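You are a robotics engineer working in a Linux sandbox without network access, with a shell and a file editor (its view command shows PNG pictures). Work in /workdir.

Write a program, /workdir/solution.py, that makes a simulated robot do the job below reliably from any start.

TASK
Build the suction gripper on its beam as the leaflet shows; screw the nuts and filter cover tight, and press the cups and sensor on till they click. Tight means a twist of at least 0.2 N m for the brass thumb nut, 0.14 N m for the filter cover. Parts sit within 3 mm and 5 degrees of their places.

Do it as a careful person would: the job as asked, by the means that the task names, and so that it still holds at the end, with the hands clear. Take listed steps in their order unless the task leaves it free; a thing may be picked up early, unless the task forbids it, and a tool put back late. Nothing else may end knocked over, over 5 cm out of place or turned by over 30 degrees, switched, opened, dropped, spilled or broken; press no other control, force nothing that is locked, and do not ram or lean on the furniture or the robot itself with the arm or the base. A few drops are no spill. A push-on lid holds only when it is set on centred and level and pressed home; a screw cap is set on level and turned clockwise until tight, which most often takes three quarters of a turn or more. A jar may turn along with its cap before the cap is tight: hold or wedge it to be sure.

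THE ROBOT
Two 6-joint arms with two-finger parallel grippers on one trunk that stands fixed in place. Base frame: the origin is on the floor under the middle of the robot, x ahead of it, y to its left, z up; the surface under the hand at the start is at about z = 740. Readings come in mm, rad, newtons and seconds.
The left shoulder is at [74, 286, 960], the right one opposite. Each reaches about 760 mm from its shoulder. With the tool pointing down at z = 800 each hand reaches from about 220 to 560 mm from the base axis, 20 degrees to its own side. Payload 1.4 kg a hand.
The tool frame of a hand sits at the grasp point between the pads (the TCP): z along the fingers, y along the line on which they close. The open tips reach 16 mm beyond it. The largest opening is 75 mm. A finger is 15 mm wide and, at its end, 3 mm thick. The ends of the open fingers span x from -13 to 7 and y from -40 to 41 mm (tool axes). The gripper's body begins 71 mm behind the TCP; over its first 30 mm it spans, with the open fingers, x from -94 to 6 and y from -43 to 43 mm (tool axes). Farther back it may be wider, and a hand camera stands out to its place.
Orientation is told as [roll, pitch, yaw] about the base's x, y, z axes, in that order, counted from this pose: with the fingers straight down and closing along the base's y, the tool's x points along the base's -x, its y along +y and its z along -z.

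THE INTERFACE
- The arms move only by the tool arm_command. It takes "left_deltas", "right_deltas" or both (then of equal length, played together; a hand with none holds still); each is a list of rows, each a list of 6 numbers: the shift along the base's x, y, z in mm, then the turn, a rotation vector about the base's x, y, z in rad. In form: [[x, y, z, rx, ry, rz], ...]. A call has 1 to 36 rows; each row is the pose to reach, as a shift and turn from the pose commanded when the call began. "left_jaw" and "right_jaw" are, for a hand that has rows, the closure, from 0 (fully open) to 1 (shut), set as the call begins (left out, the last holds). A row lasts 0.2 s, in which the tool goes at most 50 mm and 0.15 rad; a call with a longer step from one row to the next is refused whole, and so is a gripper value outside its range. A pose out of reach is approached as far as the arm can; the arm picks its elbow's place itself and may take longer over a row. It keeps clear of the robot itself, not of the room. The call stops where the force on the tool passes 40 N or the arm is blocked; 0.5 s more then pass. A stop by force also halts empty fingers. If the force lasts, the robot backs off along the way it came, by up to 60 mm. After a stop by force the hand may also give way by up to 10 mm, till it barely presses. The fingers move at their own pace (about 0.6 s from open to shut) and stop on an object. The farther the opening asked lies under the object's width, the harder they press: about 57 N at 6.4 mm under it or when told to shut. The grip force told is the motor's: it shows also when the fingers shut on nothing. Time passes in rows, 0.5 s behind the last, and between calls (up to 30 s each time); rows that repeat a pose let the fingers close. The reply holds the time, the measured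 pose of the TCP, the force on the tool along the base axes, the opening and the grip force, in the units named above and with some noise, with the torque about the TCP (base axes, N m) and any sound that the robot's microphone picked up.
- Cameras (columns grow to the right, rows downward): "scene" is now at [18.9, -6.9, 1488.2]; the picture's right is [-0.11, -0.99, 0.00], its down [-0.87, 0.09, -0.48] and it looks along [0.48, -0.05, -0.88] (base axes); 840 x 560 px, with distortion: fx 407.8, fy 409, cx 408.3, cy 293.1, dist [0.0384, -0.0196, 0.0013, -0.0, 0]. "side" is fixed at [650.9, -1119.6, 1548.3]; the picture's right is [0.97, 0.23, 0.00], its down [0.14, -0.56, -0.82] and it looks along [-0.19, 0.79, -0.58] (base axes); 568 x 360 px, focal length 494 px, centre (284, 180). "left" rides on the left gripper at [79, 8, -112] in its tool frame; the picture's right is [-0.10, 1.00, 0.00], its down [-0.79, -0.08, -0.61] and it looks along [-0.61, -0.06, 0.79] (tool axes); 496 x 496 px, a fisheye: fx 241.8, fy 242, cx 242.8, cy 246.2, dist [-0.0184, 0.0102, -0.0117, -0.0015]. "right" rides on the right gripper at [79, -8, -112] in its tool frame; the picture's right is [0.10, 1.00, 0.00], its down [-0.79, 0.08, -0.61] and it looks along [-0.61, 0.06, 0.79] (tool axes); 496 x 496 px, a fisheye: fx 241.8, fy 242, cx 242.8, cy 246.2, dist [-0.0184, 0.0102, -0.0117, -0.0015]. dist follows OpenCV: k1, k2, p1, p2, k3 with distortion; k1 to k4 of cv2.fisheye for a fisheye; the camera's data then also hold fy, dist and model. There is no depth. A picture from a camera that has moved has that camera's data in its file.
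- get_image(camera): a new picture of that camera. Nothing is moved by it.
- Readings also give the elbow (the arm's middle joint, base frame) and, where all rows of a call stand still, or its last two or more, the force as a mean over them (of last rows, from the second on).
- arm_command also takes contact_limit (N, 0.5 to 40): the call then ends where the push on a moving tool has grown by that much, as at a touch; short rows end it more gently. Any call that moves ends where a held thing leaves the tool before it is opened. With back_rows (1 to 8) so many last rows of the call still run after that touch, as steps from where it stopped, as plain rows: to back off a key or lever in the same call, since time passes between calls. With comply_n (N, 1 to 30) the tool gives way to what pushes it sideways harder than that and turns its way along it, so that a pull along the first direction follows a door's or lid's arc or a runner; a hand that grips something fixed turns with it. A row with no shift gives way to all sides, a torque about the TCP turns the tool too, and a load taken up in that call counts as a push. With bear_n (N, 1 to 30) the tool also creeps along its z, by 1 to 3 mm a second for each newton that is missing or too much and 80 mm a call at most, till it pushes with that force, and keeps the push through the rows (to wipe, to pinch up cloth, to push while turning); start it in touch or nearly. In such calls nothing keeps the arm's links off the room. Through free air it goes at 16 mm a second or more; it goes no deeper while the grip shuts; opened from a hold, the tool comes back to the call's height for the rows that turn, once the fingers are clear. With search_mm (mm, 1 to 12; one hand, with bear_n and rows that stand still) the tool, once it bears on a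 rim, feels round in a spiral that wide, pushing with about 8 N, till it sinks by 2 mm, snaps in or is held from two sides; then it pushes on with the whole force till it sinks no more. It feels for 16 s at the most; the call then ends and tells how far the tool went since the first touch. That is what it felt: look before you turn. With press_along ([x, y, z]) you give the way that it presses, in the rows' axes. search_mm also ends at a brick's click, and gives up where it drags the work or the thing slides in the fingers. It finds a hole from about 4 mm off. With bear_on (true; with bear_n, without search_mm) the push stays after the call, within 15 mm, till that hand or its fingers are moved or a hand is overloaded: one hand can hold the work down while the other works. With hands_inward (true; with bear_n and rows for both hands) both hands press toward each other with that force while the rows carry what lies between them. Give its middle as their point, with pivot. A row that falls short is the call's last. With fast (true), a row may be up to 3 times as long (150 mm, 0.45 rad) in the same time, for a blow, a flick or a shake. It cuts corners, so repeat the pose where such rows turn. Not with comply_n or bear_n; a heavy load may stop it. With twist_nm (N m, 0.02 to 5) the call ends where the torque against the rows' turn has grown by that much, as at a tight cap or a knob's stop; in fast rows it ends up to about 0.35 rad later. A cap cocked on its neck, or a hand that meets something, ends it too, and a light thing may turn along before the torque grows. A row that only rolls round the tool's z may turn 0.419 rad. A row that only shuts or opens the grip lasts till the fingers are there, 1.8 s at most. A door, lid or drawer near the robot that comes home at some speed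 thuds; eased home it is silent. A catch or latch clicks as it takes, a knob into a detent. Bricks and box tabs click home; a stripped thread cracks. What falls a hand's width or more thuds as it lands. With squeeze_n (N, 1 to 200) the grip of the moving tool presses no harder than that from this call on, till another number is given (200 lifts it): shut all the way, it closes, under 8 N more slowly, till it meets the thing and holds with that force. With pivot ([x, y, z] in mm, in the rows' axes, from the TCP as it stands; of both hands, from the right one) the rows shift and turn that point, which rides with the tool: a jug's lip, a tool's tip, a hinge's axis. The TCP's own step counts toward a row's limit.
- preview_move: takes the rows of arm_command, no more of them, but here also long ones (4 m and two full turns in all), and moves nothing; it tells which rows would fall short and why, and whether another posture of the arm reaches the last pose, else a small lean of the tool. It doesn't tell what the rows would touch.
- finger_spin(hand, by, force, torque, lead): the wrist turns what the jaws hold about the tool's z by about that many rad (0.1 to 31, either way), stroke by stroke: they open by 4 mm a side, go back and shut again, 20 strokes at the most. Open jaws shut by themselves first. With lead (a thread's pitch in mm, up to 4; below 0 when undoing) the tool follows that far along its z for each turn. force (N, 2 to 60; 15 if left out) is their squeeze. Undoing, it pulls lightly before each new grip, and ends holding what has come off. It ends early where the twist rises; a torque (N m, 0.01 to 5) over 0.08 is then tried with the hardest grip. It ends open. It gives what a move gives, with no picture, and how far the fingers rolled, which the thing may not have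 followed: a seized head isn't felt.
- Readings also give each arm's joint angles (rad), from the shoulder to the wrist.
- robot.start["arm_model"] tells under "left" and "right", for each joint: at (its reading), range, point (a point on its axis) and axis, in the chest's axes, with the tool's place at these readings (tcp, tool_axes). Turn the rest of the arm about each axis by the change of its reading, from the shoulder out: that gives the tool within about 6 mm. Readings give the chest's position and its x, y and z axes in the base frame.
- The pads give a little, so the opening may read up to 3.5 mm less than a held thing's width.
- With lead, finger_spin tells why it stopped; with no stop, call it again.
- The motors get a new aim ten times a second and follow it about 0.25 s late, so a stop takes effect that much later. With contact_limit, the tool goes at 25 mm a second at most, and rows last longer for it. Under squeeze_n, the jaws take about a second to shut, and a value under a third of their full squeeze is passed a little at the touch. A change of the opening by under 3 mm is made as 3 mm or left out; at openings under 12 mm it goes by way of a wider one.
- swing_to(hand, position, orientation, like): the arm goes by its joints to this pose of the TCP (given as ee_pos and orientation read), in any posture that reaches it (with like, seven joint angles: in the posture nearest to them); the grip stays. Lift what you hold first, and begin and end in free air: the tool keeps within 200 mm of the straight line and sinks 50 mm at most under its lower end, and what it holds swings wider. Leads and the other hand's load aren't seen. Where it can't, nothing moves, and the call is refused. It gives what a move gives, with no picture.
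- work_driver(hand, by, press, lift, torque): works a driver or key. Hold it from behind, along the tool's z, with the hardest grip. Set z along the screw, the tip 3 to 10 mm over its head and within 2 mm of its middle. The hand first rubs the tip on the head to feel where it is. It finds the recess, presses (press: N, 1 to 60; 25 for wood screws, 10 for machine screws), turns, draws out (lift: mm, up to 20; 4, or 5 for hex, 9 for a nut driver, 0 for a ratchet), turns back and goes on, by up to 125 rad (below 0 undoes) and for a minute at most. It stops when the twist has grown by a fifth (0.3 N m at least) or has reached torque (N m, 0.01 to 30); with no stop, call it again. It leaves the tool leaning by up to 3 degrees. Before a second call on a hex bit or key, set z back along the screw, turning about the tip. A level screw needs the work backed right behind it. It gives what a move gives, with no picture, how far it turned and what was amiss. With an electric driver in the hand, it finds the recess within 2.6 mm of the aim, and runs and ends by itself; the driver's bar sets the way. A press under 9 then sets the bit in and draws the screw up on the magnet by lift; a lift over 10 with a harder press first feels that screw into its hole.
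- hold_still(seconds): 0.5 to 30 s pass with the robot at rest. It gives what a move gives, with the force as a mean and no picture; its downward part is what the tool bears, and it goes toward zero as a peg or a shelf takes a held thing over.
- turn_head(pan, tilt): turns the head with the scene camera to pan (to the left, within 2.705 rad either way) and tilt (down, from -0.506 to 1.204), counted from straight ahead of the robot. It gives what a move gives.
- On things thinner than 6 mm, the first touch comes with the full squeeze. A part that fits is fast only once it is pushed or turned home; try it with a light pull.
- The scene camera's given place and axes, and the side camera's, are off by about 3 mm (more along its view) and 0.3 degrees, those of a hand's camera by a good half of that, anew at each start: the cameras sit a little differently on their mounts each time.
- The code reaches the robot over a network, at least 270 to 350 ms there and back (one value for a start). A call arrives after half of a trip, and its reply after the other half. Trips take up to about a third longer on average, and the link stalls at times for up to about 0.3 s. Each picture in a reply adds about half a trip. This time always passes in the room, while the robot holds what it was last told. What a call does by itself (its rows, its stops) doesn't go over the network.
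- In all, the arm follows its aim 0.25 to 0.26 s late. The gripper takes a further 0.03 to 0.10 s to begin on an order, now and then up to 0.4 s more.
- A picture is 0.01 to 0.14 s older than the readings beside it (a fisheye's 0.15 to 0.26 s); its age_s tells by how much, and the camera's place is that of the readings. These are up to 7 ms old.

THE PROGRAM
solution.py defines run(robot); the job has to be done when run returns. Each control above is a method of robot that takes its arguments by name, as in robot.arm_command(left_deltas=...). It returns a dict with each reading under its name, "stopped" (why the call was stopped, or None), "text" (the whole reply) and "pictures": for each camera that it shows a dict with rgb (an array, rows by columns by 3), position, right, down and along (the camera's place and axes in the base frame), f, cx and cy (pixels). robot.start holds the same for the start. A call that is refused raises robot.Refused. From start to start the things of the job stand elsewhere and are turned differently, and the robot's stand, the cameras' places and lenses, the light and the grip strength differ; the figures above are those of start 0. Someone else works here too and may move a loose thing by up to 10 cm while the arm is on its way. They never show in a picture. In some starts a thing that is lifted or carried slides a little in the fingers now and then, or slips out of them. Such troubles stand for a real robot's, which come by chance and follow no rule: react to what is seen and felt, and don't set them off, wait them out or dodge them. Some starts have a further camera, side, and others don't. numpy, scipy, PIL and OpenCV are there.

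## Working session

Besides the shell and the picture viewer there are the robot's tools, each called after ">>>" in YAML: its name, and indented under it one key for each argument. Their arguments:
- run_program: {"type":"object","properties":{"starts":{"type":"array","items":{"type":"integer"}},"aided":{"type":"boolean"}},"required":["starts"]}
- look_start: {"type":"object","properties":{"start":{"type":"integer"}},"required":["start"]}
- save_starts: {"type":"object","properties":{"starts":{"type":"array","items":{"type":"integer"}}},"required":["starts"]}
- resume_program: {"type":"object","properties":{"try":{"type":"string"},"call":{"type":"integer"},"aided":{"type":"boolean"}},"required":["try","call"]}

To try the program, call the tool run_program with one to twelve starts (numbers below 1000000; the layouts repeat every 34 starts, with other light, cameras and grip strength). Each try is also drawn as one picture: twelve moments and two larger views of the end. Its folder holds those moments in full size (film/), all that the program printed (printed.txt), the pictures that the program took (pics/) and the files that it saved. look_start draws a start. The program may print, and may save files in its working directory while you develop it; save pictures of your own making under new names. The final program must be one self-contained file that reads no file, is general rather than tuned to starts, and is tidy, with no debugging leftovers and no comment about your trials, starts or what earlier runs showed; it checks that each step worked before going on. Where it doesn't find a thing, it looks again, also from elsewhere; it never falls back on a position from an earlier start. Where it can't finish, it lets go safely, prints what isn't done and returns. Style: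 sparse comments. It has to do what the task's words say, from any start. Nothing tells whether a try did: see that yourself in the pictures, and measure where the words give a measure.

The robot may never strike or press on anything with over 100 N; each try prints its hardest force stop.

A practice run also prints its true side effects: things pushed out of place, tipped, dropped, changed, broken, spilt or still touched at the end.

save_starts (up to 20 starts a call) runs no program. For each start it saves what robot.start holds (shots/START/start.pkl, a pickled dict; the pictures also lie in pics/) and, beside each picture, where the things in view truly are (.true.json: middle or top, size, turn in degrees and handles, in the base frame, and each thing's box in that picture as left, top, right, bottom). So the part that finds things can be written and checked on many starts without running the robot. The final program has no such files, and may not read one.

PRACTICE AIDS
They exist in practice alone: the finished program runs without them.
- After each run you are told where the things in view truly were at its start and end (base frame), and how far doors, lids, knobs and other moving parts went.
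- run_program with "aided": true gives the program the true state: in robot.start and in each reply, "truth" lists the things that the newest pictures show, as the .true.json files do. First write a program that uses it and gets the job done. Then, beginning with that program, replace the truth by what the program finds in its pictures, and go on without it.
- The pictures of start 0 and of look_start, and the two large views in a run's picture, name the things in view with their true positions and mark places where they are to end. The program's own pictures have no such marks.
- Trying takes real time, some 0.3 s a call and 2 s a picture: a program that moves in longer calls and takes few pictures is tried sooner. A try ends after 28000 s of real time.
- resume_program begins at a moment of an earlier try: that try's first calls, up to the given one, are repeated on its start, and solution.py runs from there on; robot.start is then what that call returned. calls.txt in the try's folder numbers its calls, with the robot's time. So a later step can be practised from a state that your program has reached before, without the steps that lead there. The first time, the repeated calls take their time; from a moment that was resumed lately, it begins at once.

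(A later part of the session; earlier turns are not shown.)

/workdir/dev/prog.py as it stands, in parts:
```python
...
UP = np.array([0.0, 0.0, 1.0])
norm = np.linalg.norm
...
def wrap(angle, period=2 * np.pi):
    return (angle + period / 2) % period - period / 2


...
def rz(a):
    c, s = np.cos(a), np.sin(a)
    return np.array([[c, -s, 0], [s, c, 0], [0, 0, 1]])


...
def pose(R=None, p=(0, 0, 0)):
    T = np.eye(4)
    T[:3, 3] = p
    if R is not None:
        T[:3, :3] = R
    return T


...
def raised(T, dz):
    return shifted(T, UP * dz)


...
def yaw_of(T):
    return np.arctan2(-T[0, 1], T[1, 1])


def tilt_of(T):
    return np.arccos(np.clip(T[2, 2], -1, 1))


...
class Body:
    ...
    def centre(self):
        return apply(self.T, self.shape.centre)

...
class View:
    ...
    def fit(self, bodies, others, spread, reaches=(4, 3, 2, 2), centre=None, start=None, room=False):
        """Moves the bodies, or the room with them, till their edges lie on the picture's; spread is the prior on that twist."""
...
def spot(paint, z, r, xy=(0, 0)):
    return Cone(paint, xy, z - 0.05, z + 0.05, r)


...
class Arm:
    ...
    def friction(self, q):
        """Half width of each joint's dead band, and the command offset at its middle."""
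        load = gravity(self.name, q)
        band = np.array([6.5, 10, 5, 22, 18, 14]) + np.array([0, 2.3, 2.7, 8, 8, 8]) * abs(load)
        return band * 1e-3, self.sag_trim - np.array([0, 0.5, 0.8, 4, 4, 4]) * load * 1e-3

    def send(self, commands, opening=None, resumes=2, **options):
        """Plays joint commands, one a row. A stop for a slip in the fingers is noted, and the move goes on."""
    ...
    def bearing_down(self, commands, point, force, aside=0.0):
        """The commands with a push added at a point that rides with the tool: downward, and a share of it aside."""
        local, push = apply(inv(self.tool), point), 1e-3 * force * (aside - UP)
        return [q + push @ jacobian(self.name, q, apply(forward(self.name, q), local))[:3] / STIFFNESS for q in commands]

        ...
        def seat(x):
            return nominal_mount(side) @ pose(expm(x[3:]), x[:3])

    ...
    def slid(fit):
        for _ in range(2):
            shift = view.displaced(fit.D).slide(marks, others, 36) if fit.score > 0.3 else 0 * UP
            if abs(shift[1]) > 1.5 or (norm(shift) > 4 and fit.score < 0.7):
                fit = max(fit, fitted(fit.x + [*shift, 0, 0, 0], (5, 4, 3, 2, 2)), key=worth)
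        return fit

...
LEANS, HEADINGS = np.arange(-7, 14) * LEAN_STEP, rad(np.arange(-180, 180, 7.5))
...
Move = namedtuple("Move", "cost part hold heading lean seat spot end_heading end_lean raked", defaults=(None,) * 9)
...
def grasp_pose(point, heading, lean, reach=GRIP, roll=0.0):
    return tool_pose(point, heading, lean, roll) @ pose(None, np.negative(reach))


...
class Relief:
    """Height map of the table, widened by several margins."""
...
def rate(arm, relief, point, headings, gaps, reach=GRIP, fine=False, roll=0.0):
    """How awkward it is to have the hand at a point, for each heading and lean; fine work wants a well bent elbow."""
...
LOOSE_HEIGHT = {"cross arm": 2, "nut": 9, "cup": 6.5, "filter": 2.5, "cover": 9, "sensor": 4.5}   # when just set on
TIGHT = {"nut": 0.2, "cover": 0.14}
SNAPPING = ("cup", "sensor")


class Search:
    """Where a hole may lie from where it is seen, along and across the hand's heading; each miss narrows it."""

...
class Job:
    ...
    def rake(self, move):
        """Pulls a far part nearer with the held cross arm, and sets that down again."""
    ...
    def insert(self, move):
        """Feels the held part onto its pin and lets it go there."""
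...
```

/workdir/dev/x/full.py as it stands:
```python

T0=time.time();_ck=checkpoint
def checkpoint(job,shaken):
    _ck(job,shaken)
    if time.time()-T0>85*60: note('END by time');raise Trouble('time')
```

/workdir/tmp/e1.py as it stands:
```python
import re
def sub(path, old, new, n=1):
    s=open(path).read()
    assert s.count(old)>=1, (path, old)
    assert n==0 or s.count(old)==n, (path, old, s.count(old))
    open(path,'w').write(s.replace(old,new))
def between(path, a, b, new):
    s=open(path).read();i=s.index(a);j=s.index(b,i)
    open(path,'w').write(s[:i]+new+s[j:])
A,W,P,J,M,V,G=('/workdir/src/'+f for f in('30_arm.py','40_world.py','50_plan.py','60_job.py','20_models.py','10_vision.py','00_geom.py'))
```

```bash
cd /workdir; cat src/30_arm.py
```

```text
# ---------------------------------------------------------------- an arm

FLEX = np.array([0, 1.2, -2.0, 10.0, 0, 0]) * 1e-3          # rad per N m, between reading and link
BACKLASH = np.array([3.3, 1.7, 0.3, 1.4, 3.3, 2.5]) * 1e-3
INWARD = rad(70)                                            # the trunk stops the first joint soon after
STIFFNESS = np.array([80.0, 80.0, 80.0, 10.0, 10.0, 10.0])  # N m per rad
# What is learnt of an arm: joint offsets, their local drift, its base's shift against the beam, its camera's turn.
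ERROR_SPREAD = np.r_[rad([1.7, 1.0, 1.0, 2.8, 1.6, 3.6]), np.array([1.5, 2, 2, 3, 2.5, 2.5]) * 1e-3, 9, 7, 1.5, [0.003] * 3]
LEAD_SPREAD = np.array([2.1, 2.8, 3.5, 5.6, 5.0, 4.2]) * 1e-3
PULSE_GAIN = np.array([0.6, 0.7, 0.6, 0.45, 0.45, 0.5])
PULSE_NOISE = np.array([1.5, 3.0, 4.0, 2.0, 1.5, 2.0]) * 1e-3
PRESSES = ((19, 0.1), (23, 0.1), (25, 0.25), (28, 0), (28, 0.35), (32, 0.15))    # N, and the share that goes outward
PARK = np.array([270.0, 330, 980])                          # of the left hand

# Outline of the open right gripper as its camera sees it: segments in tool axes.
GRIPPER_OUTLINE = np.array([
    [11.4, 56.2, -57.3, 10.1, 42.6, -20.8], [9.7, 41.3, -15.8, 7.9, 38.7, 8.7], [-4.4, 36.5, 13.6, -43.9, 36.3, -43.2],
    [4.7, 37.4, 14.7, -1.1, 37.5, 15.3], [-21.2, 51.8, -69.5, 15.2, 52.4, -69.0], [9.7, -44.0, -20.6, 12.0, -55.9, -55.2],
    [7.6, -39.5, 8.6, 9.3, -42.7, -15.9], [-35.1, -36.9, -32.9, -1.3, -35.8, 9.4], [11.9, -56.1, -58.0, 12.9, -55.4, -73.3],
    [2.2, 18.7, -72.2, 1.2, -0.8, -71.8], [9.3, -6.3, -66.0, 9.3, -24.2, -66.0], [-4.6, -2.0, -67.4, -4.6, -1.7, -60.4],
]).reshape(-1, 2, 3)

# A finger from its inner face outward: (z, x from, x to, thickness).
FINGER = np.array([(16, -3, 7, 2), (8, -8, 8, 3), (-20, -28, 10, 6.5), (-48, -47, 11.5, 15), (-58, -75, 12, 19),
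                   (-72, -94, 13, 19)], float)


def gripper_hulls(opening):
    """Convex pieces of the gripper, in tool axes."""
    hulls = [corners((13, -94), (-46, 46), (-65, -100)), corners((-10, -75), (-32, 32), (-100, -200))]
    for s in (-1, 1):
        rings = [corners((x0, x1), s * (opening / 2 + np.array([0, thick])), [z]) for z, x0, x1, thick in FINGER]
        hulls += [np.vstack(pair) for pair in zip(rings, rings[1:])]
    return hulls


def nominal_mount(side):
    along = unit([-0.6117, 0.0594 * side, 0.7888])
    right = np.array([0.0976 * side, 0.9952, 0])
    right = unit(right - along * (along @ right))
    return pose(np.c_[right, np.cross(along, right), along], [78.5, -7.8 * side, -112.3])


def blend(A, B, t, turn=None):
    """Pose between A and B; a tool that closes level keeps doing so."""
    turn = wrap(yaw_of(B) - yaw_of(A)) if turn is None else turn
    rest = logm((rz(turn) @ A[:3, :3]).T @ B[:3, :3])
    return pose(rz(turn * t) @ A[:3, :3] @ expm(rest * t), A[:3, 3] * (1 - t) + B[:3, 3] * t)


class Arm:
    """Moves one arm by its true pose, working against the friction of each joint."""

    def __init__(self, robot, name):
        self.robot, self.name = robot, name
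        self.errors, self.doubt = np.zeros(18), np.diag(ERROR_SPREAD**2)
        self.play, self.seat = np.zeros(6), nominal_mount(SIDE[name])
        self.band_trim, self.sag_trim, self.pulse_trim = np.zeros(6), np.zeros(6), np.zeros((2, 6))
        self.travel, self.snaps, self.slip, self.barred, self.failures = np.zeros(6), 0, None, [], []
        self.q = self.joints(robot.start)
        self.take(robot.start)
        self.lead_doubt = np.diag(np.r_[np.zeros(6), LEAD_SPREAD, LEAD_SPREAD]**2)
        self.reset_aim(0.5)

    def reset_aim(self, spread, strain=0.0):
        """Takes the measured pose for the commanded one, with so many mm of doubt."""
        self.aim = forward(self.name, self.q + strain)
        self.lead_doubt[:6], self.lead_doubt[:, :6] = 0, 0
        self.lead_doubt[:6, :6] = np.diag(spread * np.repeat([1, 0.004], 3))**2

    def joints(self, reply):
        return np.delete(reply[self.name + "_joint angles"], 2)

    def take(self, reply):
        q = self.joints(reply)
        self.play = np.clip(self.play + (q - self.q) / BACKLASH, -1, 1)
        self.travel += abs(q - self.q)
        self.q, self.reply = q, reply
        self.snaps += any(sound in str(reply.get("heard")) for sound in ("snap", "click"))
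        self.opening = reply[self.name + "_opening"]
        self.force = np.array(reply.get(self.name + "_mean force", reply[self.name + "_contact_force"]))
        self.load = jacobian(self.name, q).T @ np.r_[1e-3 * self.force, reply[self.name + "_torque"]]

    @property
    def holding(self):
        return self.opening > 4 and self.reply[self.name + "_grip_force"] > 0.35

    @property
    def offset(self):
        return self.errors[:6] + self.errors[6:12]

    @property
    def base(self):
        return self.errors[12:15]

    @property
    def mount(self):
        return self.seat @ pose(expm(self.errors[15:]))

    @property
    def link_angles(self):
        return self.q + self.offset + FLEX * gravity(self.name, self.q) - BACKLASH * self.play

    @property
    def tool(self):
        return shifted(forward(self.name, self.link_angles), self.base)

    def jacobian(self, point):
        return jacobian(self.name, self.link_angles, point - self.base)

    def reading_for(self, T):
        q = inverse(self.name, shifted(T, -self.base))
        return q - self.offset - FLEX * gravity(self.name, q)

    def slack(self, T):
        """How far the nearest joint is from its limit at these poses, or the hand from the parked one."""
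        q = inverse(self.name, shifted(T, -self.base))
        limits = np.minimum(q - self.offset - Q_MIN, Q_MAX - q + self.offset).min(-1)
        limits = np.minimum(limits, norm(T[..., :2, 3] - PARK[:2] * [1, SIDE[self.name]], axis=-1) / 200 - 0.8)
        for barred in self.barred:
            limits = np.minimum(limits, norm(q - self.offset - barred, axis=-1))
        return np.minimum(limits, np.minimum(q[..., 2] - Q_MIN[2], 2.5 * (INWARD - q[..., 0])))

    def friction(self, q):
        """Half width of each joint's dead band, and the command offset at its middle."""
        load = gravity(self.name, q)
        band = np.array([6.5, 10, 5, 22, 18, 14]) + np.array([0, 2.3, 2.7, 8, 8, 8]) * abs(load)
        return band * 1e-3, self.sag_trim - np.array([0, 0.5, 0.8, 4, 4, 4]) * load * 1e-3

    def send(self, commands, opening=None, resumes=2, **options):
        """Plays joint commands, one a row. A stop for a slip in the fingers is noted, and the move goes on."""
        poses = []
        for q in commands:
            T, before = forward(self.name, np.clip(q, Q_MIN + 0.005, Q_MAX - 0.005)), poses[-1] if poses else self.aim
            step = gap(before, T)
            n = int(max(norm(step[:3]) / 49, norm(step[3:]) / 0.145) / (3 if options.get("fast") else 1)) + 1
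            poses += [twist(step * (k + 1) / n, before[:3, 3]) @ before for k in range(n)]
        if opening is not None:
            options[self.name + "_jaw"] = float(np.clip(1 - opening / 75, 0, 1))
        for i in range(0, len(poses), 36):
            rows = [gap(self.aim, T).tolist() for T in poses[i:i + 36]]
            reply = self.robot.arm_command(**{self.name + "_deltas": rows}, **options)
            self.take(reply)
            if reply["stopped"]:
                self.reset_aim(4.0)
                if "left the tool" in reply["stopped"] and resumes:
                    self.slip = self.tool[:3, 3]
                    nearest = norm(np.array(commands) - self.q, axis=1).argmin()
                    return self.send(commands[nearest:], None, resumes - 1, **options)
                break
            if any("out of reach" in key for key in reply):
                self.barred = self.barred[-3:] + [self.q]
                self.reset_aim(6.0, -self.load / STIFFNESS)
                raise Trouble(f"the {self.name} arm fell short")
            self.aim = poses[i:i + 36][-1]
        return reply

    def rest_command(self):
        return self.q + self.friction(self.q)[1]

    def commands_for(self, poses):
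        """Commands that lead each joint by its friction, the readings they should give and the ways they end in."""
        commands, way, last = [], np.zeros(6), self.q - BACKLASH * self.play
        for T in poses:
            q = self.reading_for(T)
            way = np.clip(way + (q - last) / 0.002, -1, 1)
            band, sag = self.friction(q)
            commands.append(q + sag + way * (band + self.band_trim + BACKLASH))
            last = q
        return commands, last + way * BACKLASH, way

    def route(self, targets, speed):
        """Poses a row apart through the targets, easing in and out."""
        poses = [self.tool] + list(targets)
        steps = [gap(a, b) for a, b in zip(poses, poses[1:])]
        knots = np.cumsum([0] + [max(norm(s[:3]), 330 * norm(s[3:]), 1e-3) for s in steps])
        n = int(knots[-1] / (0.2 * speed) * 1.3) + 2
        t = np.arange(1, n + 1) / n
        places = np.interp((t - 0.3 * np.sin(2 * np.pi * t) / (2 * np.pi)) * knots[-1], knots, np.arange(len(knots)))
        spans = np.minimum(places.astype(int), len(steps) - 1)
        return [blend(poses[k], poses[k + 1], u - k) for k, u in zip(spans, places)]

    def glide(self, *targets, speed=200, opening=None, free=True, again=True):
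        before = self.q
        commands, goal, way = self.commands_for(self.route(targets, speed))
        stretched = goal[2] < 0.62     # a nearly straight elbow follows late
        reply = self.send(commands + commands[-1:] * (2 + 3 * stretched) + [goal + self.friction(goal)[1]] * (1 + stretched), opening)
        if reply["stopped"] or (free and self.force[2] > 9):
            raise Trouble(f"the {self.name} hand met something")
        moved = way * (abs(goal - before) > 0.02) * (abs(way) > 0.9)
        if free and norm(self.force) < 6.5 and not self.learn(goal, moved) and again:
            self.glide(targets[-1], speed=60, again=False)

    def learn(self, goal, way):
        """Kalman update of the commanded pose and the friction from where the joints came to rest. False if far off."""
        turn = np.eye(6)
        turn[3:, 3:] = R = self.aim[:3, :3]
        H = np.c_[np.linalg.solve(jacobian(self.name, self.q), turn), -np.diag(way), -np.eye(6)]
        P = self.lead_doubt + np.diag(np.r_[np.zeros(6), LEAD_SPREAD, LEAD_SPREAD] * 0.15)**2
        miss, noise = self.q - goal, np.where(way == 0, 0.1, 0.7 * LEAD_SPREAD)
        near = (abs(miss) < self.friction(goal)[0] + 0.025 + 0.015 * np.eye(6)[5] + 0.1 * max(0.9 - goal[2], 0)).all()
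        if not near:
            note('  aim lost', 1e3 * miss, way, self.force)
            P[:6, :6] += np.diag(np.repeat([20, 0.08], 3))**2
            noise = np.minimum(noise, self.friction(goal)[0])
        S = H @ P @ H.T + np.diag(noise)**2
        limit = 3 * np.sqrt(np.diag(S))
        K = P @ H.T @ np.linalg.inv(S)
        x, self.lead_doubt = K @ np.clip(miss, -limit, limit), P - K @ H @ P
        self.aim = pose(R @ expm(x[3:6]), self.aim[:3, 3] + x[:3])
        self.band_trim, self.sag_trim = self.band_trim + x[6:12], self.sag_trim + x[12:]
        return near

    def nudge(self, step):
        """Moves joints by a few mrad with one short pulse of the command."""
        way, before = np.sign(step), self.q
        step = step + BACKLASH * (way - self.play) * abs(way)
        band, sag = self.friction(before)
        kick = way * (1.55 * band + np.where(way > 0, *self.pulse_trim)) + step / PULSE_GAIN
        rest = before + sag
        self.send([rest, rest + kick, rest], fast=True)
        learn = 0.6 * np.clip((step - self.q + before) * way, -0.006, 0.006) / PULSE_GAIN
        self.pulse_trim = np.clip(self.pulse_trim + learn * np.array([way > 0, way < 0]), -0.02, 0.03)
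        self.sag_trim = self.sag_trim - 0.8 * np.clip(self.q - before, -0.006, 0.006) * (way == 0)

    def settle(self, target, tolerance=(1.0, 1.0, 1.0, 0.02), point=(0, 0, 0), tries=6, slant=(0, 0)):
        """Brings a point of the tool within the tolerance (ahead, aside, up, turn) of its target, on a slant through it."""
        weight = np.diag(1 / np.r_[tolerance[:3], [tolerance[3]] * 3])
        weight[:2, 2] = -np.divide(slant, tolerance[:2])
        weight[:3, :3] = weight[:3, :3] @ rz(-yaw_of(target))
        here = pose(None, point)
        for attempt in range(tries + 1):
            error = weight @ gap(self.tool @ here, target @ here)
            if abs(error).max() < 1 or attempt == tries:
                return abs(error).max()
            J = weight @ self.jacobian(apply(self.tool, point))
            plans = []
            for use in map(np.array, itertools.product((0, 1), repeat=6)):
                step = np.linalg.solve((J * use).T @ (J * use) + np.eye(6) * 0.03**-2, (J * use).T @ error)
                noise = (PULSE_NOISE + 0.15 * abs(step)) * use
                plans.append((norm(error - J @ step)**2 + 0.4 * norm(J * noise)**2, step * use))
            cost, step = min(plans, key=lambda plan: plan[0])
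            if cost > norm(error)**2 - 0.3:
                return abs(error).max()
            if abs(step).max() > 0.025:
                self.glide(target, speed=60)
            else:
                self.nudge(step)

    def grip(self, opening, rows=3, **options):
        self.send([self.rest_command()] * rows, opening, **options)

    def cradle(self, width):
        """Shuts the fingers to a width on something soft; they stop by chance a little off it, and then try anew."""
        wide = self.opening
        for less, spare in ((2, 0), (0, 0), (4, 0), (0, 0.15), (1, 0.15), (3, 0.15), (0, 0.15)):
            self.grip(width, 6, squeeze_n=200)
            if width - 0.8 < self.opening < width + 0.25 + spare:
                return
            self.grip(wide - less, 4)
        self.grip(width - 1, 6)

    def relax(self):
        self.grip(None, 2)

    def bearing_down(self, commands, point, force, aside=0.0):
        """The commands with a push added at a point that rides with the tool: downward, and a share of it aside."""
        local, push = apply(inv(self.tool), point), 1e-3 * force * (aside - UP)
        return [q + push @ jacobian(self.name, q, apply(forward(self.name, q), local))[:3] / STIFFNESS for q in commands]

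    def dip_commands(self, point, depth):
        """Commands that lower a point by the shoulder alone, which keeps it from straying sideways."""
        band, sag = self.friction(self.q)
        way, drop = np.sign(depth), depth / -self.jacobian(point)[2, 1]
        lead = way * (band[1] + self.band_trim[1]) + BACKLASH[1] * (way - self.play[1])
        return [self.q + sag + np.eye(6)[1] * (lead + drop * k / 3) for k in (1, 2, 3, 3)]

    def slant(self, point):
        """How far a point goes ahead and aside for each mm that the shoulder lifts it."""
        way = self.jacobian(point)[:3, 1] @ rz(yaw_of(self.tool))
        return way[:2] / way[2]

    def twirl(self, target, point, depth, force, angles, draw):
        """Sets a point down and draws it back, turning to and fro about it under a light push, so that a hole finds its pin."""
        path = np.concatenate([np.linspace(a, b, int(abs(b - a) / 0.1) + 2)[1:] for a, b in zip((0, *angles), angles)])
        back = np.linspace(0, -draw, len(path))[:, None] * rz(yaw_of(target))[:, 0]
        commands = self.commands_for([shifted(turned(target, a, point), shift) for a, shift in zip(path, back)])[0]
        commands = self.bearing_down(commands, point, force)
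        self.send(self.dip_commands(point, depth) + commands + commands[-1:], fast=True)

    def push(self, targets, point, force):
        commands = self.commands_for(self.route(targets, 30))[0]
        commands = [self.bearing_down([q], point, force * (k + 1) / len(commands))[0] for k, q in enumerate(commands)]
        self.send(commands + commands[-1:] * 2)

    def snap_down(self, point, outward):
        """Presses down at a point ever harder, following it as it yields outward. Returns whether a snap was heard."""
        rest, before, local = self.rest_command(), self.snaps, apply(inv(self.tool), point)
        ahead = rz(yaw_of(self.tool))[:, 0]
        for force, share in PRESSES:
            # Each press rises and falls within one call, since a call must not end far from its aim.
            levels = force * np.array([0.25, 0.5, 0.75, 1, 1, 1, 1, 1, 0.65, 0.3, 0.1, 0.1])
            reply = self.send([self.bearing_down([rest], point, f, 0.05 * ahead + share * outward)[0] for f in levels], resumes=0)
            if reply["stopped"]:
                self.send([rest] * 3, resumes=0)
            note('  force', force, share, (apply(self.tool, local) - point) @ rz(yaw_of(self.tool)), self.force @ rz(yaw_of(self.tool)))
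            if self.snaps > before or "its limit" in str(reply["stopped"]) or norm(apply(self.tool, local) - point) > 11:
                break
        self.unsettle(0.08)
        return self.snaps > before

    def stroke(self, start, centre, angle, opening, wait, force=0.0, **options):
        """Sets the fingers, waits so many rows for them and turns about the vertical through the centre."""
        n = int(abs(angle) / (0.17 if angle < 0 else 0.24)) + 2
        t = np.arange(1, n + 1) / n
        t = t - 0.2 * np.sin(2 * np.pi * t) / (2 * np.pi)
        commands, goal, _ = self.commands_for([turned(start, angle * u, centre) for u in t])
        commands = self.bearing_down(commands, centre, force)
        rows = [self.rest_command()] * wait + commands + commands[-1:] + [goal + self.friction(goal)[1]]
        return self.send(rows, opening, fast=True, **options)

    def twist_about(self, point):
        """The torque on the tool about the vertical through a point, N m."""
        return self.reply[self.name + "_torque"][2] + 1e-3 * np.cross(self.tool[:3, 3] - point, self.force)[2]

    def picture(self):
        keep = np.ones(18)
        keep[6:12] = np.exp(-self.travel.sum() / 1.5 - 0.15 * np.minimum(self.travel / 0.005, 1))
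        self.errors, self.travel = self.errors * keep, np.zeros(6)
        self.doubt = self.doubt * np.outer(keep, keep) + np.diag(ERROR_SPREAD**2 * (1 - keep**2))
        view = View(self.robot.get_image(camera=self.name)["pictures"][self.name], self.tool @ self.mount)
        for hull in gripper_hulls(self.opening):
            view.hide(apply(self.tool, hull))
        return view

    def sensitivity(self, view):
        """How the arm's errors move things in its picture, and the spread of that twist about the camera."""
        G = np.zeros((6, 18))
        G[:, :6] = G[:, 6:12] = -self.jacobian(view.eye)
        G[:3, 12:15], G[3:, 15:] = -np.eye(3), -view.C[:3, :3]
        return G, G @ self.doubt @ G.T + np.diag([0.3] * 3 + [0.0007] * 3)**2

    def doubt_at(self, view, point):
        """Covariance of where a point appears in a view, from the arm's errors."""
        A = np.c_[np.eye(3), np.cross(np.eye(3), point - view.eye).T]
        return A @ self.sensitivity(view)[1] @ A.T

    def unsettle(self, share):
        self.doubt = self.doubt + np.diag(share * ERROR_SPREAD)**2

    def correct(self, view, G, S, fit):
        self.errors = self.errors + self.doubt @ G.T @ np.linalg.solve(S, fit.x)
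        view.C = self.tool @ self.mount

    def calibrate(self, view, marks, others):
        """Kalman update of the arm's errors from the beam and what is fixed on it. Returns the fit's score."""
        G, S = self.sensitivity(view)
        fit, unsure = view.fit(marks, others, S, (6, 4, 3, 2, 2), view.eye, room=True), np.diag(S)[3:].max() > 0.012**2
        if unsure or (fit.score < 0.62 and fit.count > 150):
            more = np.diag(0.35 * ERROR_SPREAD)**2
            wide = S + G @ more @ G.T + unsure * np.diag([6] * 3 + [0.015] * 3)**2
            best = search_beam(view, marks, others, wide, fit, 20 if unsure else 5 * (fit.score < 0.45))
            note('  search', fit.score, int(fit.count), best.score, int(best.count), deg(best.x - fit.x))
            plain = best.count > 400 and best.score > fit.score + 0.1 and not unsure
            if best.score > (0.5 if plain else max(fit.score + 0.07 * (not unsure), 0.58)):
                self.doubt = self.doubt + more
                self.correct(view, G, wide, best)
                G, S = self.sensitivity(view)
                fit = view.fit(marks, others, S, (4, 3, 2, 2), view.eye, room=True)
        if fit.score < (0.65 if unsure else 0.45) or fit.count < (150 if unsure else 80):
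            return 0.0
        self.correct(view, G, S, fit)
        W, PG = np.linalg.inv(S), self.doubt @ G.T
        self.doubt = self.doubt - PG @ (W - W @ np.linalg.solve(fit.info + W, W)) @ PG.T
        self.doubt = (self.doubt + self.doubt.T) / 2
        return fit.score

    def seat_camera(self, view):
        """Finds how the camera sits on its mount from the outline of the open fingers."""
        side, t = SIDE[self.name], np.linspace(0, 1, 10)[:, None]
        ends = GRIPPER_OUTLINE * [1, side, 1]
        P = (ends[:, :1] * (1 - t) + ends[:, 1:] * t).reshape(-1, 3)
        G = np.repeat(unit(ends[:, 1] - ends[:, 0]), 10, 0) * side
        sigma, x = np.array([2.0] * 3 + [0.003] * 3), np.zeros(6)

        def seat(x):
            return nominal_mount(side) @ pose(expm(x[3:]), x[:3])

        for reach in (10, 7, 4, 3, 2, 2):
            uv, n = view.lens.across(inv(seat(x)), P, G)
            offset, quality = match(view.image, uv, n, np.full((len(P), 3), 1 / 240), reach)
            J = np.stack([((view.lens.project(apply(inv(seat(x + e)), P)) - uv) * n).sum(1) / e.sum()
                          for e in np.diag(sigma * 1e-3)], 1)
            dx = np.zeros(6)
            for _ in range(4):
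                w = quality / (1 + ((offset - J @ dx) / max(0.3 * reach, 0.5))**2)**2
                dx = np.linalg.solve((J.T * w) @ J + np.diag(sigma**-2), (J.T * w) @ offset - x / sigma**2)
            x = x + dx
        return np.mean((quality > 0) & (abs(offset - J @ dx) < 0.7)), seat(x)


def search_beam(view, marks, others, spread, fit, tries):
    """Looks for a better fit of the beam: slid along its length, and from scattered starts."""
    def fitted(start, reaches):
        return view.fit(marks, others, spread, reaches, view.eye, start, room=True)

    def slid(fit):
        for _ in range(2):
            shift = view.displaced(fit.D).slide(marks, others, 36) if fit.score > 0.3 else 0 * UP
            if abs(shift[1]) > 1.5 or (norm(shift) > 4 and fit.score < 0.7):
                fit = max(fit, fitted(fit.x + [*shift, 0, 0, 0], (5, 4, 3, 2, 2)), key=worth)
        return fit

    def worth(fit):
        return fit.score * np.sqrt(fit.count)

    best = slid(fit)
    for start in view.scatter(marks, others, spread, view.eye, tries) if tries and best.score < 0.8 else ():
        best = max(best, slid(fitted(start, (6, 5, 4, 3, 2, 2))), key=worth)
        if best.score > 0.8:
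            break
    return best


def find_beam(view):
    """Searches a picture from a fixed camera for the beam. Returns the score and the body."""
    P, G, gauges, weight = view.outline([Body(BEAM, pose(None, (540, 0, TABLE)))], [])
    keep = np.random.default_rng(0).random(len(P)) < weight * 500 / max(weight.sum(), 1)
    P, G, gauges = P[keep] - (540, 0, TABLE), G[keep], gauges[keep]
    if len(P) < 50:
        return 0.0, None
    image, ys, guesses = cv2.GaussianBlur(view.image, (0, 0), 1.0), np.arange(-120, 121, 6), []
    for yaw, x in itertools.product(rad([-4, -2, 0, 2, 4]), range(380, 720, 3)):
        n = view.lens.across(inv(view.C) @ pose(rz(yaw), (x, 0, TABLE)), P, G)[1]
        uv = view.project(P @ rz(yaw).T + np.c_[0 * ys + x, ys, 0 * ys + TABLE][:, None])
        merit = np.clip(((sample(image, uv + 2 * n) - sample(image, uv - 2 * n)) * gauges).sum(2), -0.3, 0.7).mean(1)
        guesses.append((merit.max(), x, ys[merit.argmax()], yaw))
    found = []
    for _, x, y, yaw in sorted(guesses)[-4:]:
        beam = Body(BEAM, pose(rz(yaw), (x, y, TABLE)))
        fit = view.fit([beam], [], [10, 10, 3, 0.004, 0.004, 0.02], (4, 3, 2, 2, 2))
        T = fit.D @ beam.T
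        found.append((fit.score, Body(BEAM, pose(rz(yaw_of(T)), (T[0, 3], T[1, 3], TABLE)))))
    return max(found, key=lambda f: f[0])
```

```bash
cd /workdir; awk 'length>128 && $0 !~ /^ *note\(/ {print FILENAME":"FNR": "$0}' src/*.py; awk 'length>120 && $0 !~ /^ *note\(/' src/*.py | wc -l; cat tmp/ot.sh; cat tmp/ov.sh
```

```text
src/10_vision.py:60:         self.hull = np.vstack([np.c_[r * np.cos(a), r * np.sin(a), 0 * a + z] for z, r in ((0, r0), (self.h, self.r1))]) + self.base
src/20_models.py:56:     "nut": Shape(lathe("brass", [(0, 6.5), (5.8, 6.5), (5.8, 12.6), (13.9, 12.6)]) + [spot("black", z, 3.1) for z in (0, 13.9)]),
src/30_arm.py:189:         reply = self.send(commands + commands[-1:] * (2 + 3 * stretched) + [goal + self.friction(goal)[1]] * (1 + stretched), opening)
src/30_arm.py:305:             reply = self.send([self.bearing_down([rest], point, f, 0.05 * ahead + share * outward)[0] for f in levels], resumes=0)
src/50_plan.py:54:     fingers = [np.c_[x, s * y, z] for s in (-1, 1) for x in np.linspace(back, front, 2 if opening else 6) for y in faces[not opening:]]
src/50_plan.py:203:             costs = sum(rate(arm, self.relief, point, headings + swing, [handle.width + 12], fine=True) for swing in (-0.22, 0.22))
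src/50_plan.py:371:                 costs = np.maximum(costs, rate(arm, relief, rake.p + 22 * UP - (length + pull) * way, np.array([heading]), [22])[0])
src/50_plan.py:382:                         moves.append(Move(total[k], bar, hold, hold.headings[i], LEANS[k], None, there.centre[:2], heading, LEANS[k], part))
src/50_plan.py:391:         reliefs = {skip: [Relief(self.world, [part] * skip + extra) for extra in ([], self.world.fitted)] for skip in (False, True)}
src/60_job.py:147:             stations = [(-150, 170, 960, -0.2, 5), (-190, 310, 940, 0, -8), (-190, 80, 940, -0.3, -8), (-50, 170, 900, -0.9, 25),
src/60_job.py:283:         for turns, needed in zip(((0, -0.15, 0.15), (-0.8, -0.45, 0.45, 0.8)), (0.72, 0.6) if part.kind == "cup" else (0.55, 0.3)):
src/60_job.py:290:                 if slid.score > max(fit.score + 0.12, 0.43 + 0.15 * turns[-1]) and slid.score * slid.count > fit.score * fit.count:
src/60_job.py:353:             return grasp_pose(point, headings[abs(wrap(headings - move.heading)).argmin()], move.lean, handle.reach, handle.roll)
src/60_job.py:495:             S = min((seat.T @ pose(rz(turn)) for turn in (0, np.pi)), key=lambda S: abs(wrap(yaw_of(S @ grip) - move.end_heading)))
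src/60_job.py:634:         seat.T, seat.filled = raised(seat.home, {"nut": 6, "cover": 6, "cup": 1.5, "sensor": 1.5 * (not clicked)}.get(kind, 0)), True
src/60_job.py:663:         if score > 0.35 and off[2] < LOOSE_HEIGHT[seat.kind] and norm(off[:2]) < 2.5 and tilt_of(part.T) < 0.22 and seat.tries < 7:
61
#!/bin/bash
# troubles with the move before, repeated lines collapsed
grep -E "TROUBLE|=====|END| press |screw |Traceback" runs/$1/log.txt | sed -E 's/h\(\(0, 0, [0-9]+\), (None|[0-9]), 0\) //; s/Trouble\(//; s/ +/ /g' | grep -B1 TROUBLE | grep -v '^--' | awk '{k=$0; sub(/^ *[0-9]+ [0-9.]+ /,"",k); if (k!=last) print; last=k}' | cut -c1-${2:-130}
#!/bin/bash
# overview: run start
grep -E "TROUBLE|=====|END| press |screw |aim lost|Traceback" runs/$1/log.txt | sed -E 's/h\(\(0, 0, [0-9]+\), (None|[0-9]), 0\) //; s/Trouble\(//; s/ +/ /g' | cut -c1-${2:-150}
```

```bash
cd /workdir/tmp; cat > ed9.py <<'EOF'
from e1 import *
sub(V,"""        self.hull = np.vstack([np.c_[r * np.cos(a), r * np.sin(a), 0 * a + z] for z, r in ((0, r0), (self.h, self.r1))]) + self.base
""","""        rings = [np.c_[r * np.cos(a), r * np.sin(a), 0 * a + z] for z, r in ((0, r0), (self.h, self.r1))]
        self.hull = np.vstack(rings) + self.base
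""")
sub(M,"""(5.8, 12.6), (13.9, 12.6)]) + [spot("black", z, 3.1) for z in (0, 13.9)]),""","""(5.8, 12.6), (13.9, 12.6)])
                 + [spot("black", z, 3.1) for z in (0, 13.9)]),""")
sub(A,"""        reply = self.send(commands + commands[-1:] * (2 + 3 * stretched) + [goal + self.friction(goal)[1]] * (1 + stretched), opening)
""","""        rest = [goal + self.friction(goal)[1]] * (1 + stretched)
        reply = self.send(commands + commands[-1:] * (2 + 3 * stretched) + rest, opening)
""")
sub(A,"""            reply = self.send([self.bearing_down([rest], point, f, 0.05 * ahead + share * outward)[0] for f in levels], resumes=0)
""","""            aside = 0.05 * ahead + share * outward
            reply = self.send([self.bearing_down([rest], point, level, aside)[0] for level in levels], resumes=0)
""")
sub(P,"""    fingers = [np.c_[x, s * y, z] for s in (-1, 1) for x in np.linspace(back, front, 2 if opening else 6) for y in faces[not opening:]]
""","""    fingers = [np.c_[x, s * y, z] for s in (-1, 1) for x in np.linspace(back, front, 2 if opening else 6)
               for y in faces[not opening:]]
""")
sub(P,"""            costs = sum(rate(arm, self.relief, point, headings + swing, [handle.width + 12], fine=True) for swing in (-0.22, 0.22))
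""","""            costs = sum(rate(arm, self.relief, point, headings + swing, [handle.width + 12], fine=True)
                        for swing in (-0.22, 0.22))
""")
sub(P,"""                costs = np.maximum(costs, rate(arm, relief, rake.p + 22 * UP - (length + pull) * way, np.array([heading]), [22])[0])
""","""                point = rake.p + 22 * UP - (length + pull) * way
                costs = np.maximum(costs, rate(arm, relief, point, np.array([heading]), [22])[0])
""")
sub(P,"""                        moves.append(Move(total[k], bar, hold, hold.headings[i], LEANS[k], None, there.centre[:2], heading, LEANS[k], part))
""","""                        moves.append(Move(total[k], bar, hold, hold.headings[i], LEANS[k],
                                          None, there.centre[:2], heading, LEANS[k], part))
""")
sub(P,"""        reliefs = {skip: [Relief(self.world, [part] * skip + extra) for extra in ([], self.world.fitted)] for skip in (False, True)}
""","""        reliefs = {skip: [Relief(self.world, [part] * skip + extra) for extra in ([], self.world.fitted)]
                   for skip in (False, True)}
""")
sub(J,"""            stations = [(-150, 170, 960, -0.2, 5), (-190, 310, 940, 0, -8), (-190, 80, 940, -0.3, -8), (-50, 170, 900, -0.9, 25),
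                        (-40, 170, 900, 0.6, 25), (10, 310, 920, 0, 12), (0, 90, 910, -0.4, 15)]
            for x, y, z, heading, lean in stations:
""","""            for x, y, z, heading, lean in STATIONS:
""")
sub(J,"""SNAPPING = ("cup", "sensor")
""","""SNAPPING = ("cup", "sensor")
# Where the left hand looks from: x and y from the beam, z, heading in rad and lean in degrees.
STATIONS = [(-150, 170, 960, -0.2, 5), (-190, 310, 940, 0, -8), (-190, 80, 940, -0.3, -8), (-50, 170, 900, -0.9, 25),
            (-40, 170, 900, 0.6, 25), (10, 310, 920, 0, 12), (0, 90, 910, -0.4, 15)]
""")
sub(J,"""        for turns, needed in zip(((0, -0.15, 0.15), (-0.8, -0.45, 0.45, 0.8)), (0.72, 0.6) if part.kind == "cup" else (0.55, 0.3)):
""","""        wanted = (0.72, 0.6) if part.kind == "cup" else (0.55, 0.3)
        for turns, needed in zip(((0, -0.15, 0.15), (-0.8, -0.45, 0.45, 0.8)), wanted):
""")
sub(J,"""                if slid.score > max(fit.score + 0.12, 0.43 + 0.15 * turns[-1]) and slid.score * slid.count > fit.score * fit.count:
""","""                better = slid.score > max(fit.score + 0.12, 0.43 + 0.15 * turns[-1])
                if better and slid.score * slid.count > fit.score * fit.count:
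""")
sub(J,"""            return grasp_pose(point, headings[abs(wrap(headings - move.heading)).argmin()], move.lean, handle.reach, handle.roll)
""","""            heading = headings[abs(wrap(headings - move.heading)).argmin()]
            return grasp_pose(point, heading, move.lean, handle.reach, handle.roll)
""")
sub(J,"""            S = min((seat.T @ pose(rz(turn)) for turn in (0, np.pi)), key=lambda S: abs(wrap(yaw_of(S @ grip) - move.end_heading)))
""","""            ways = [seat.T @ pose(rz(turn)) for turn in (0, np.pi)]
            S = min(ways, key=lambda S: abs(wrap(yaw_of(S @ grip) - move.end_heading)))
""")
sub(J,"""        seat.T, seat.filled = raised(seat.home, {"nut": 6, "cover": 6, "cup": 1.5, "sensor": 1.5 * (not clicked)}.get(kind, 0)), True
""","""        proud = {"nut": 6, "cover": 6, "cup": 1.5, "sensor": 1.5 * (not clicked)}.get(kind, 0)
        seat.T, seat.filled = raised(seat.home, proud), True
""")
sub(J,"""        if score > 0.35 and off[2] < LOOSE_HEIGHT[seat.kind] and norm(off[:2]) < 2.5 and tilt_of(part.T) < 0.22 and seat.tries < 7:
""","""        seated = off[2] < LOOSE_HEIGHT[seat.kind] and norm(off[:2]) < 2.5 and tilt_of(part.T) < 0.22
        if score > 0.35 and seated and seat.tries < 7:
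""")
EOF
python3 ed9.py; cd ..; python3 build.py dev/x/full.py; python3 dev/lint.py dev/prog.py; cat solution.py | cut -c1-200; python3 -c "
import sys; sys.path.insert(0,'dev'); import prog; print('ok')"; du -sh runs/* | awk '{s[substr($2,6,3)]+=$1} END{for(k in s) print k, s[k]}' | head
```

```text
unused globals ['guarded', 'my_start', 'overlay']
unused methods []
stored, never read []
unknown attrs ['MARGINS', 'OFFSETS', 'STEP', '__dict__']
long lines 13 lines 2907
import importlib.util,sys
spec=importlib.util.spec_from_file_location('prog','/workdir/dev/builds/ba7a366d0.py');prog=sys.modules['prog']=importlib.util.module_from_spec(spec);spec.loader.exec_module(prog)
run=prog.guarded
ok
045 3055
048 7934.4
049 1827
```

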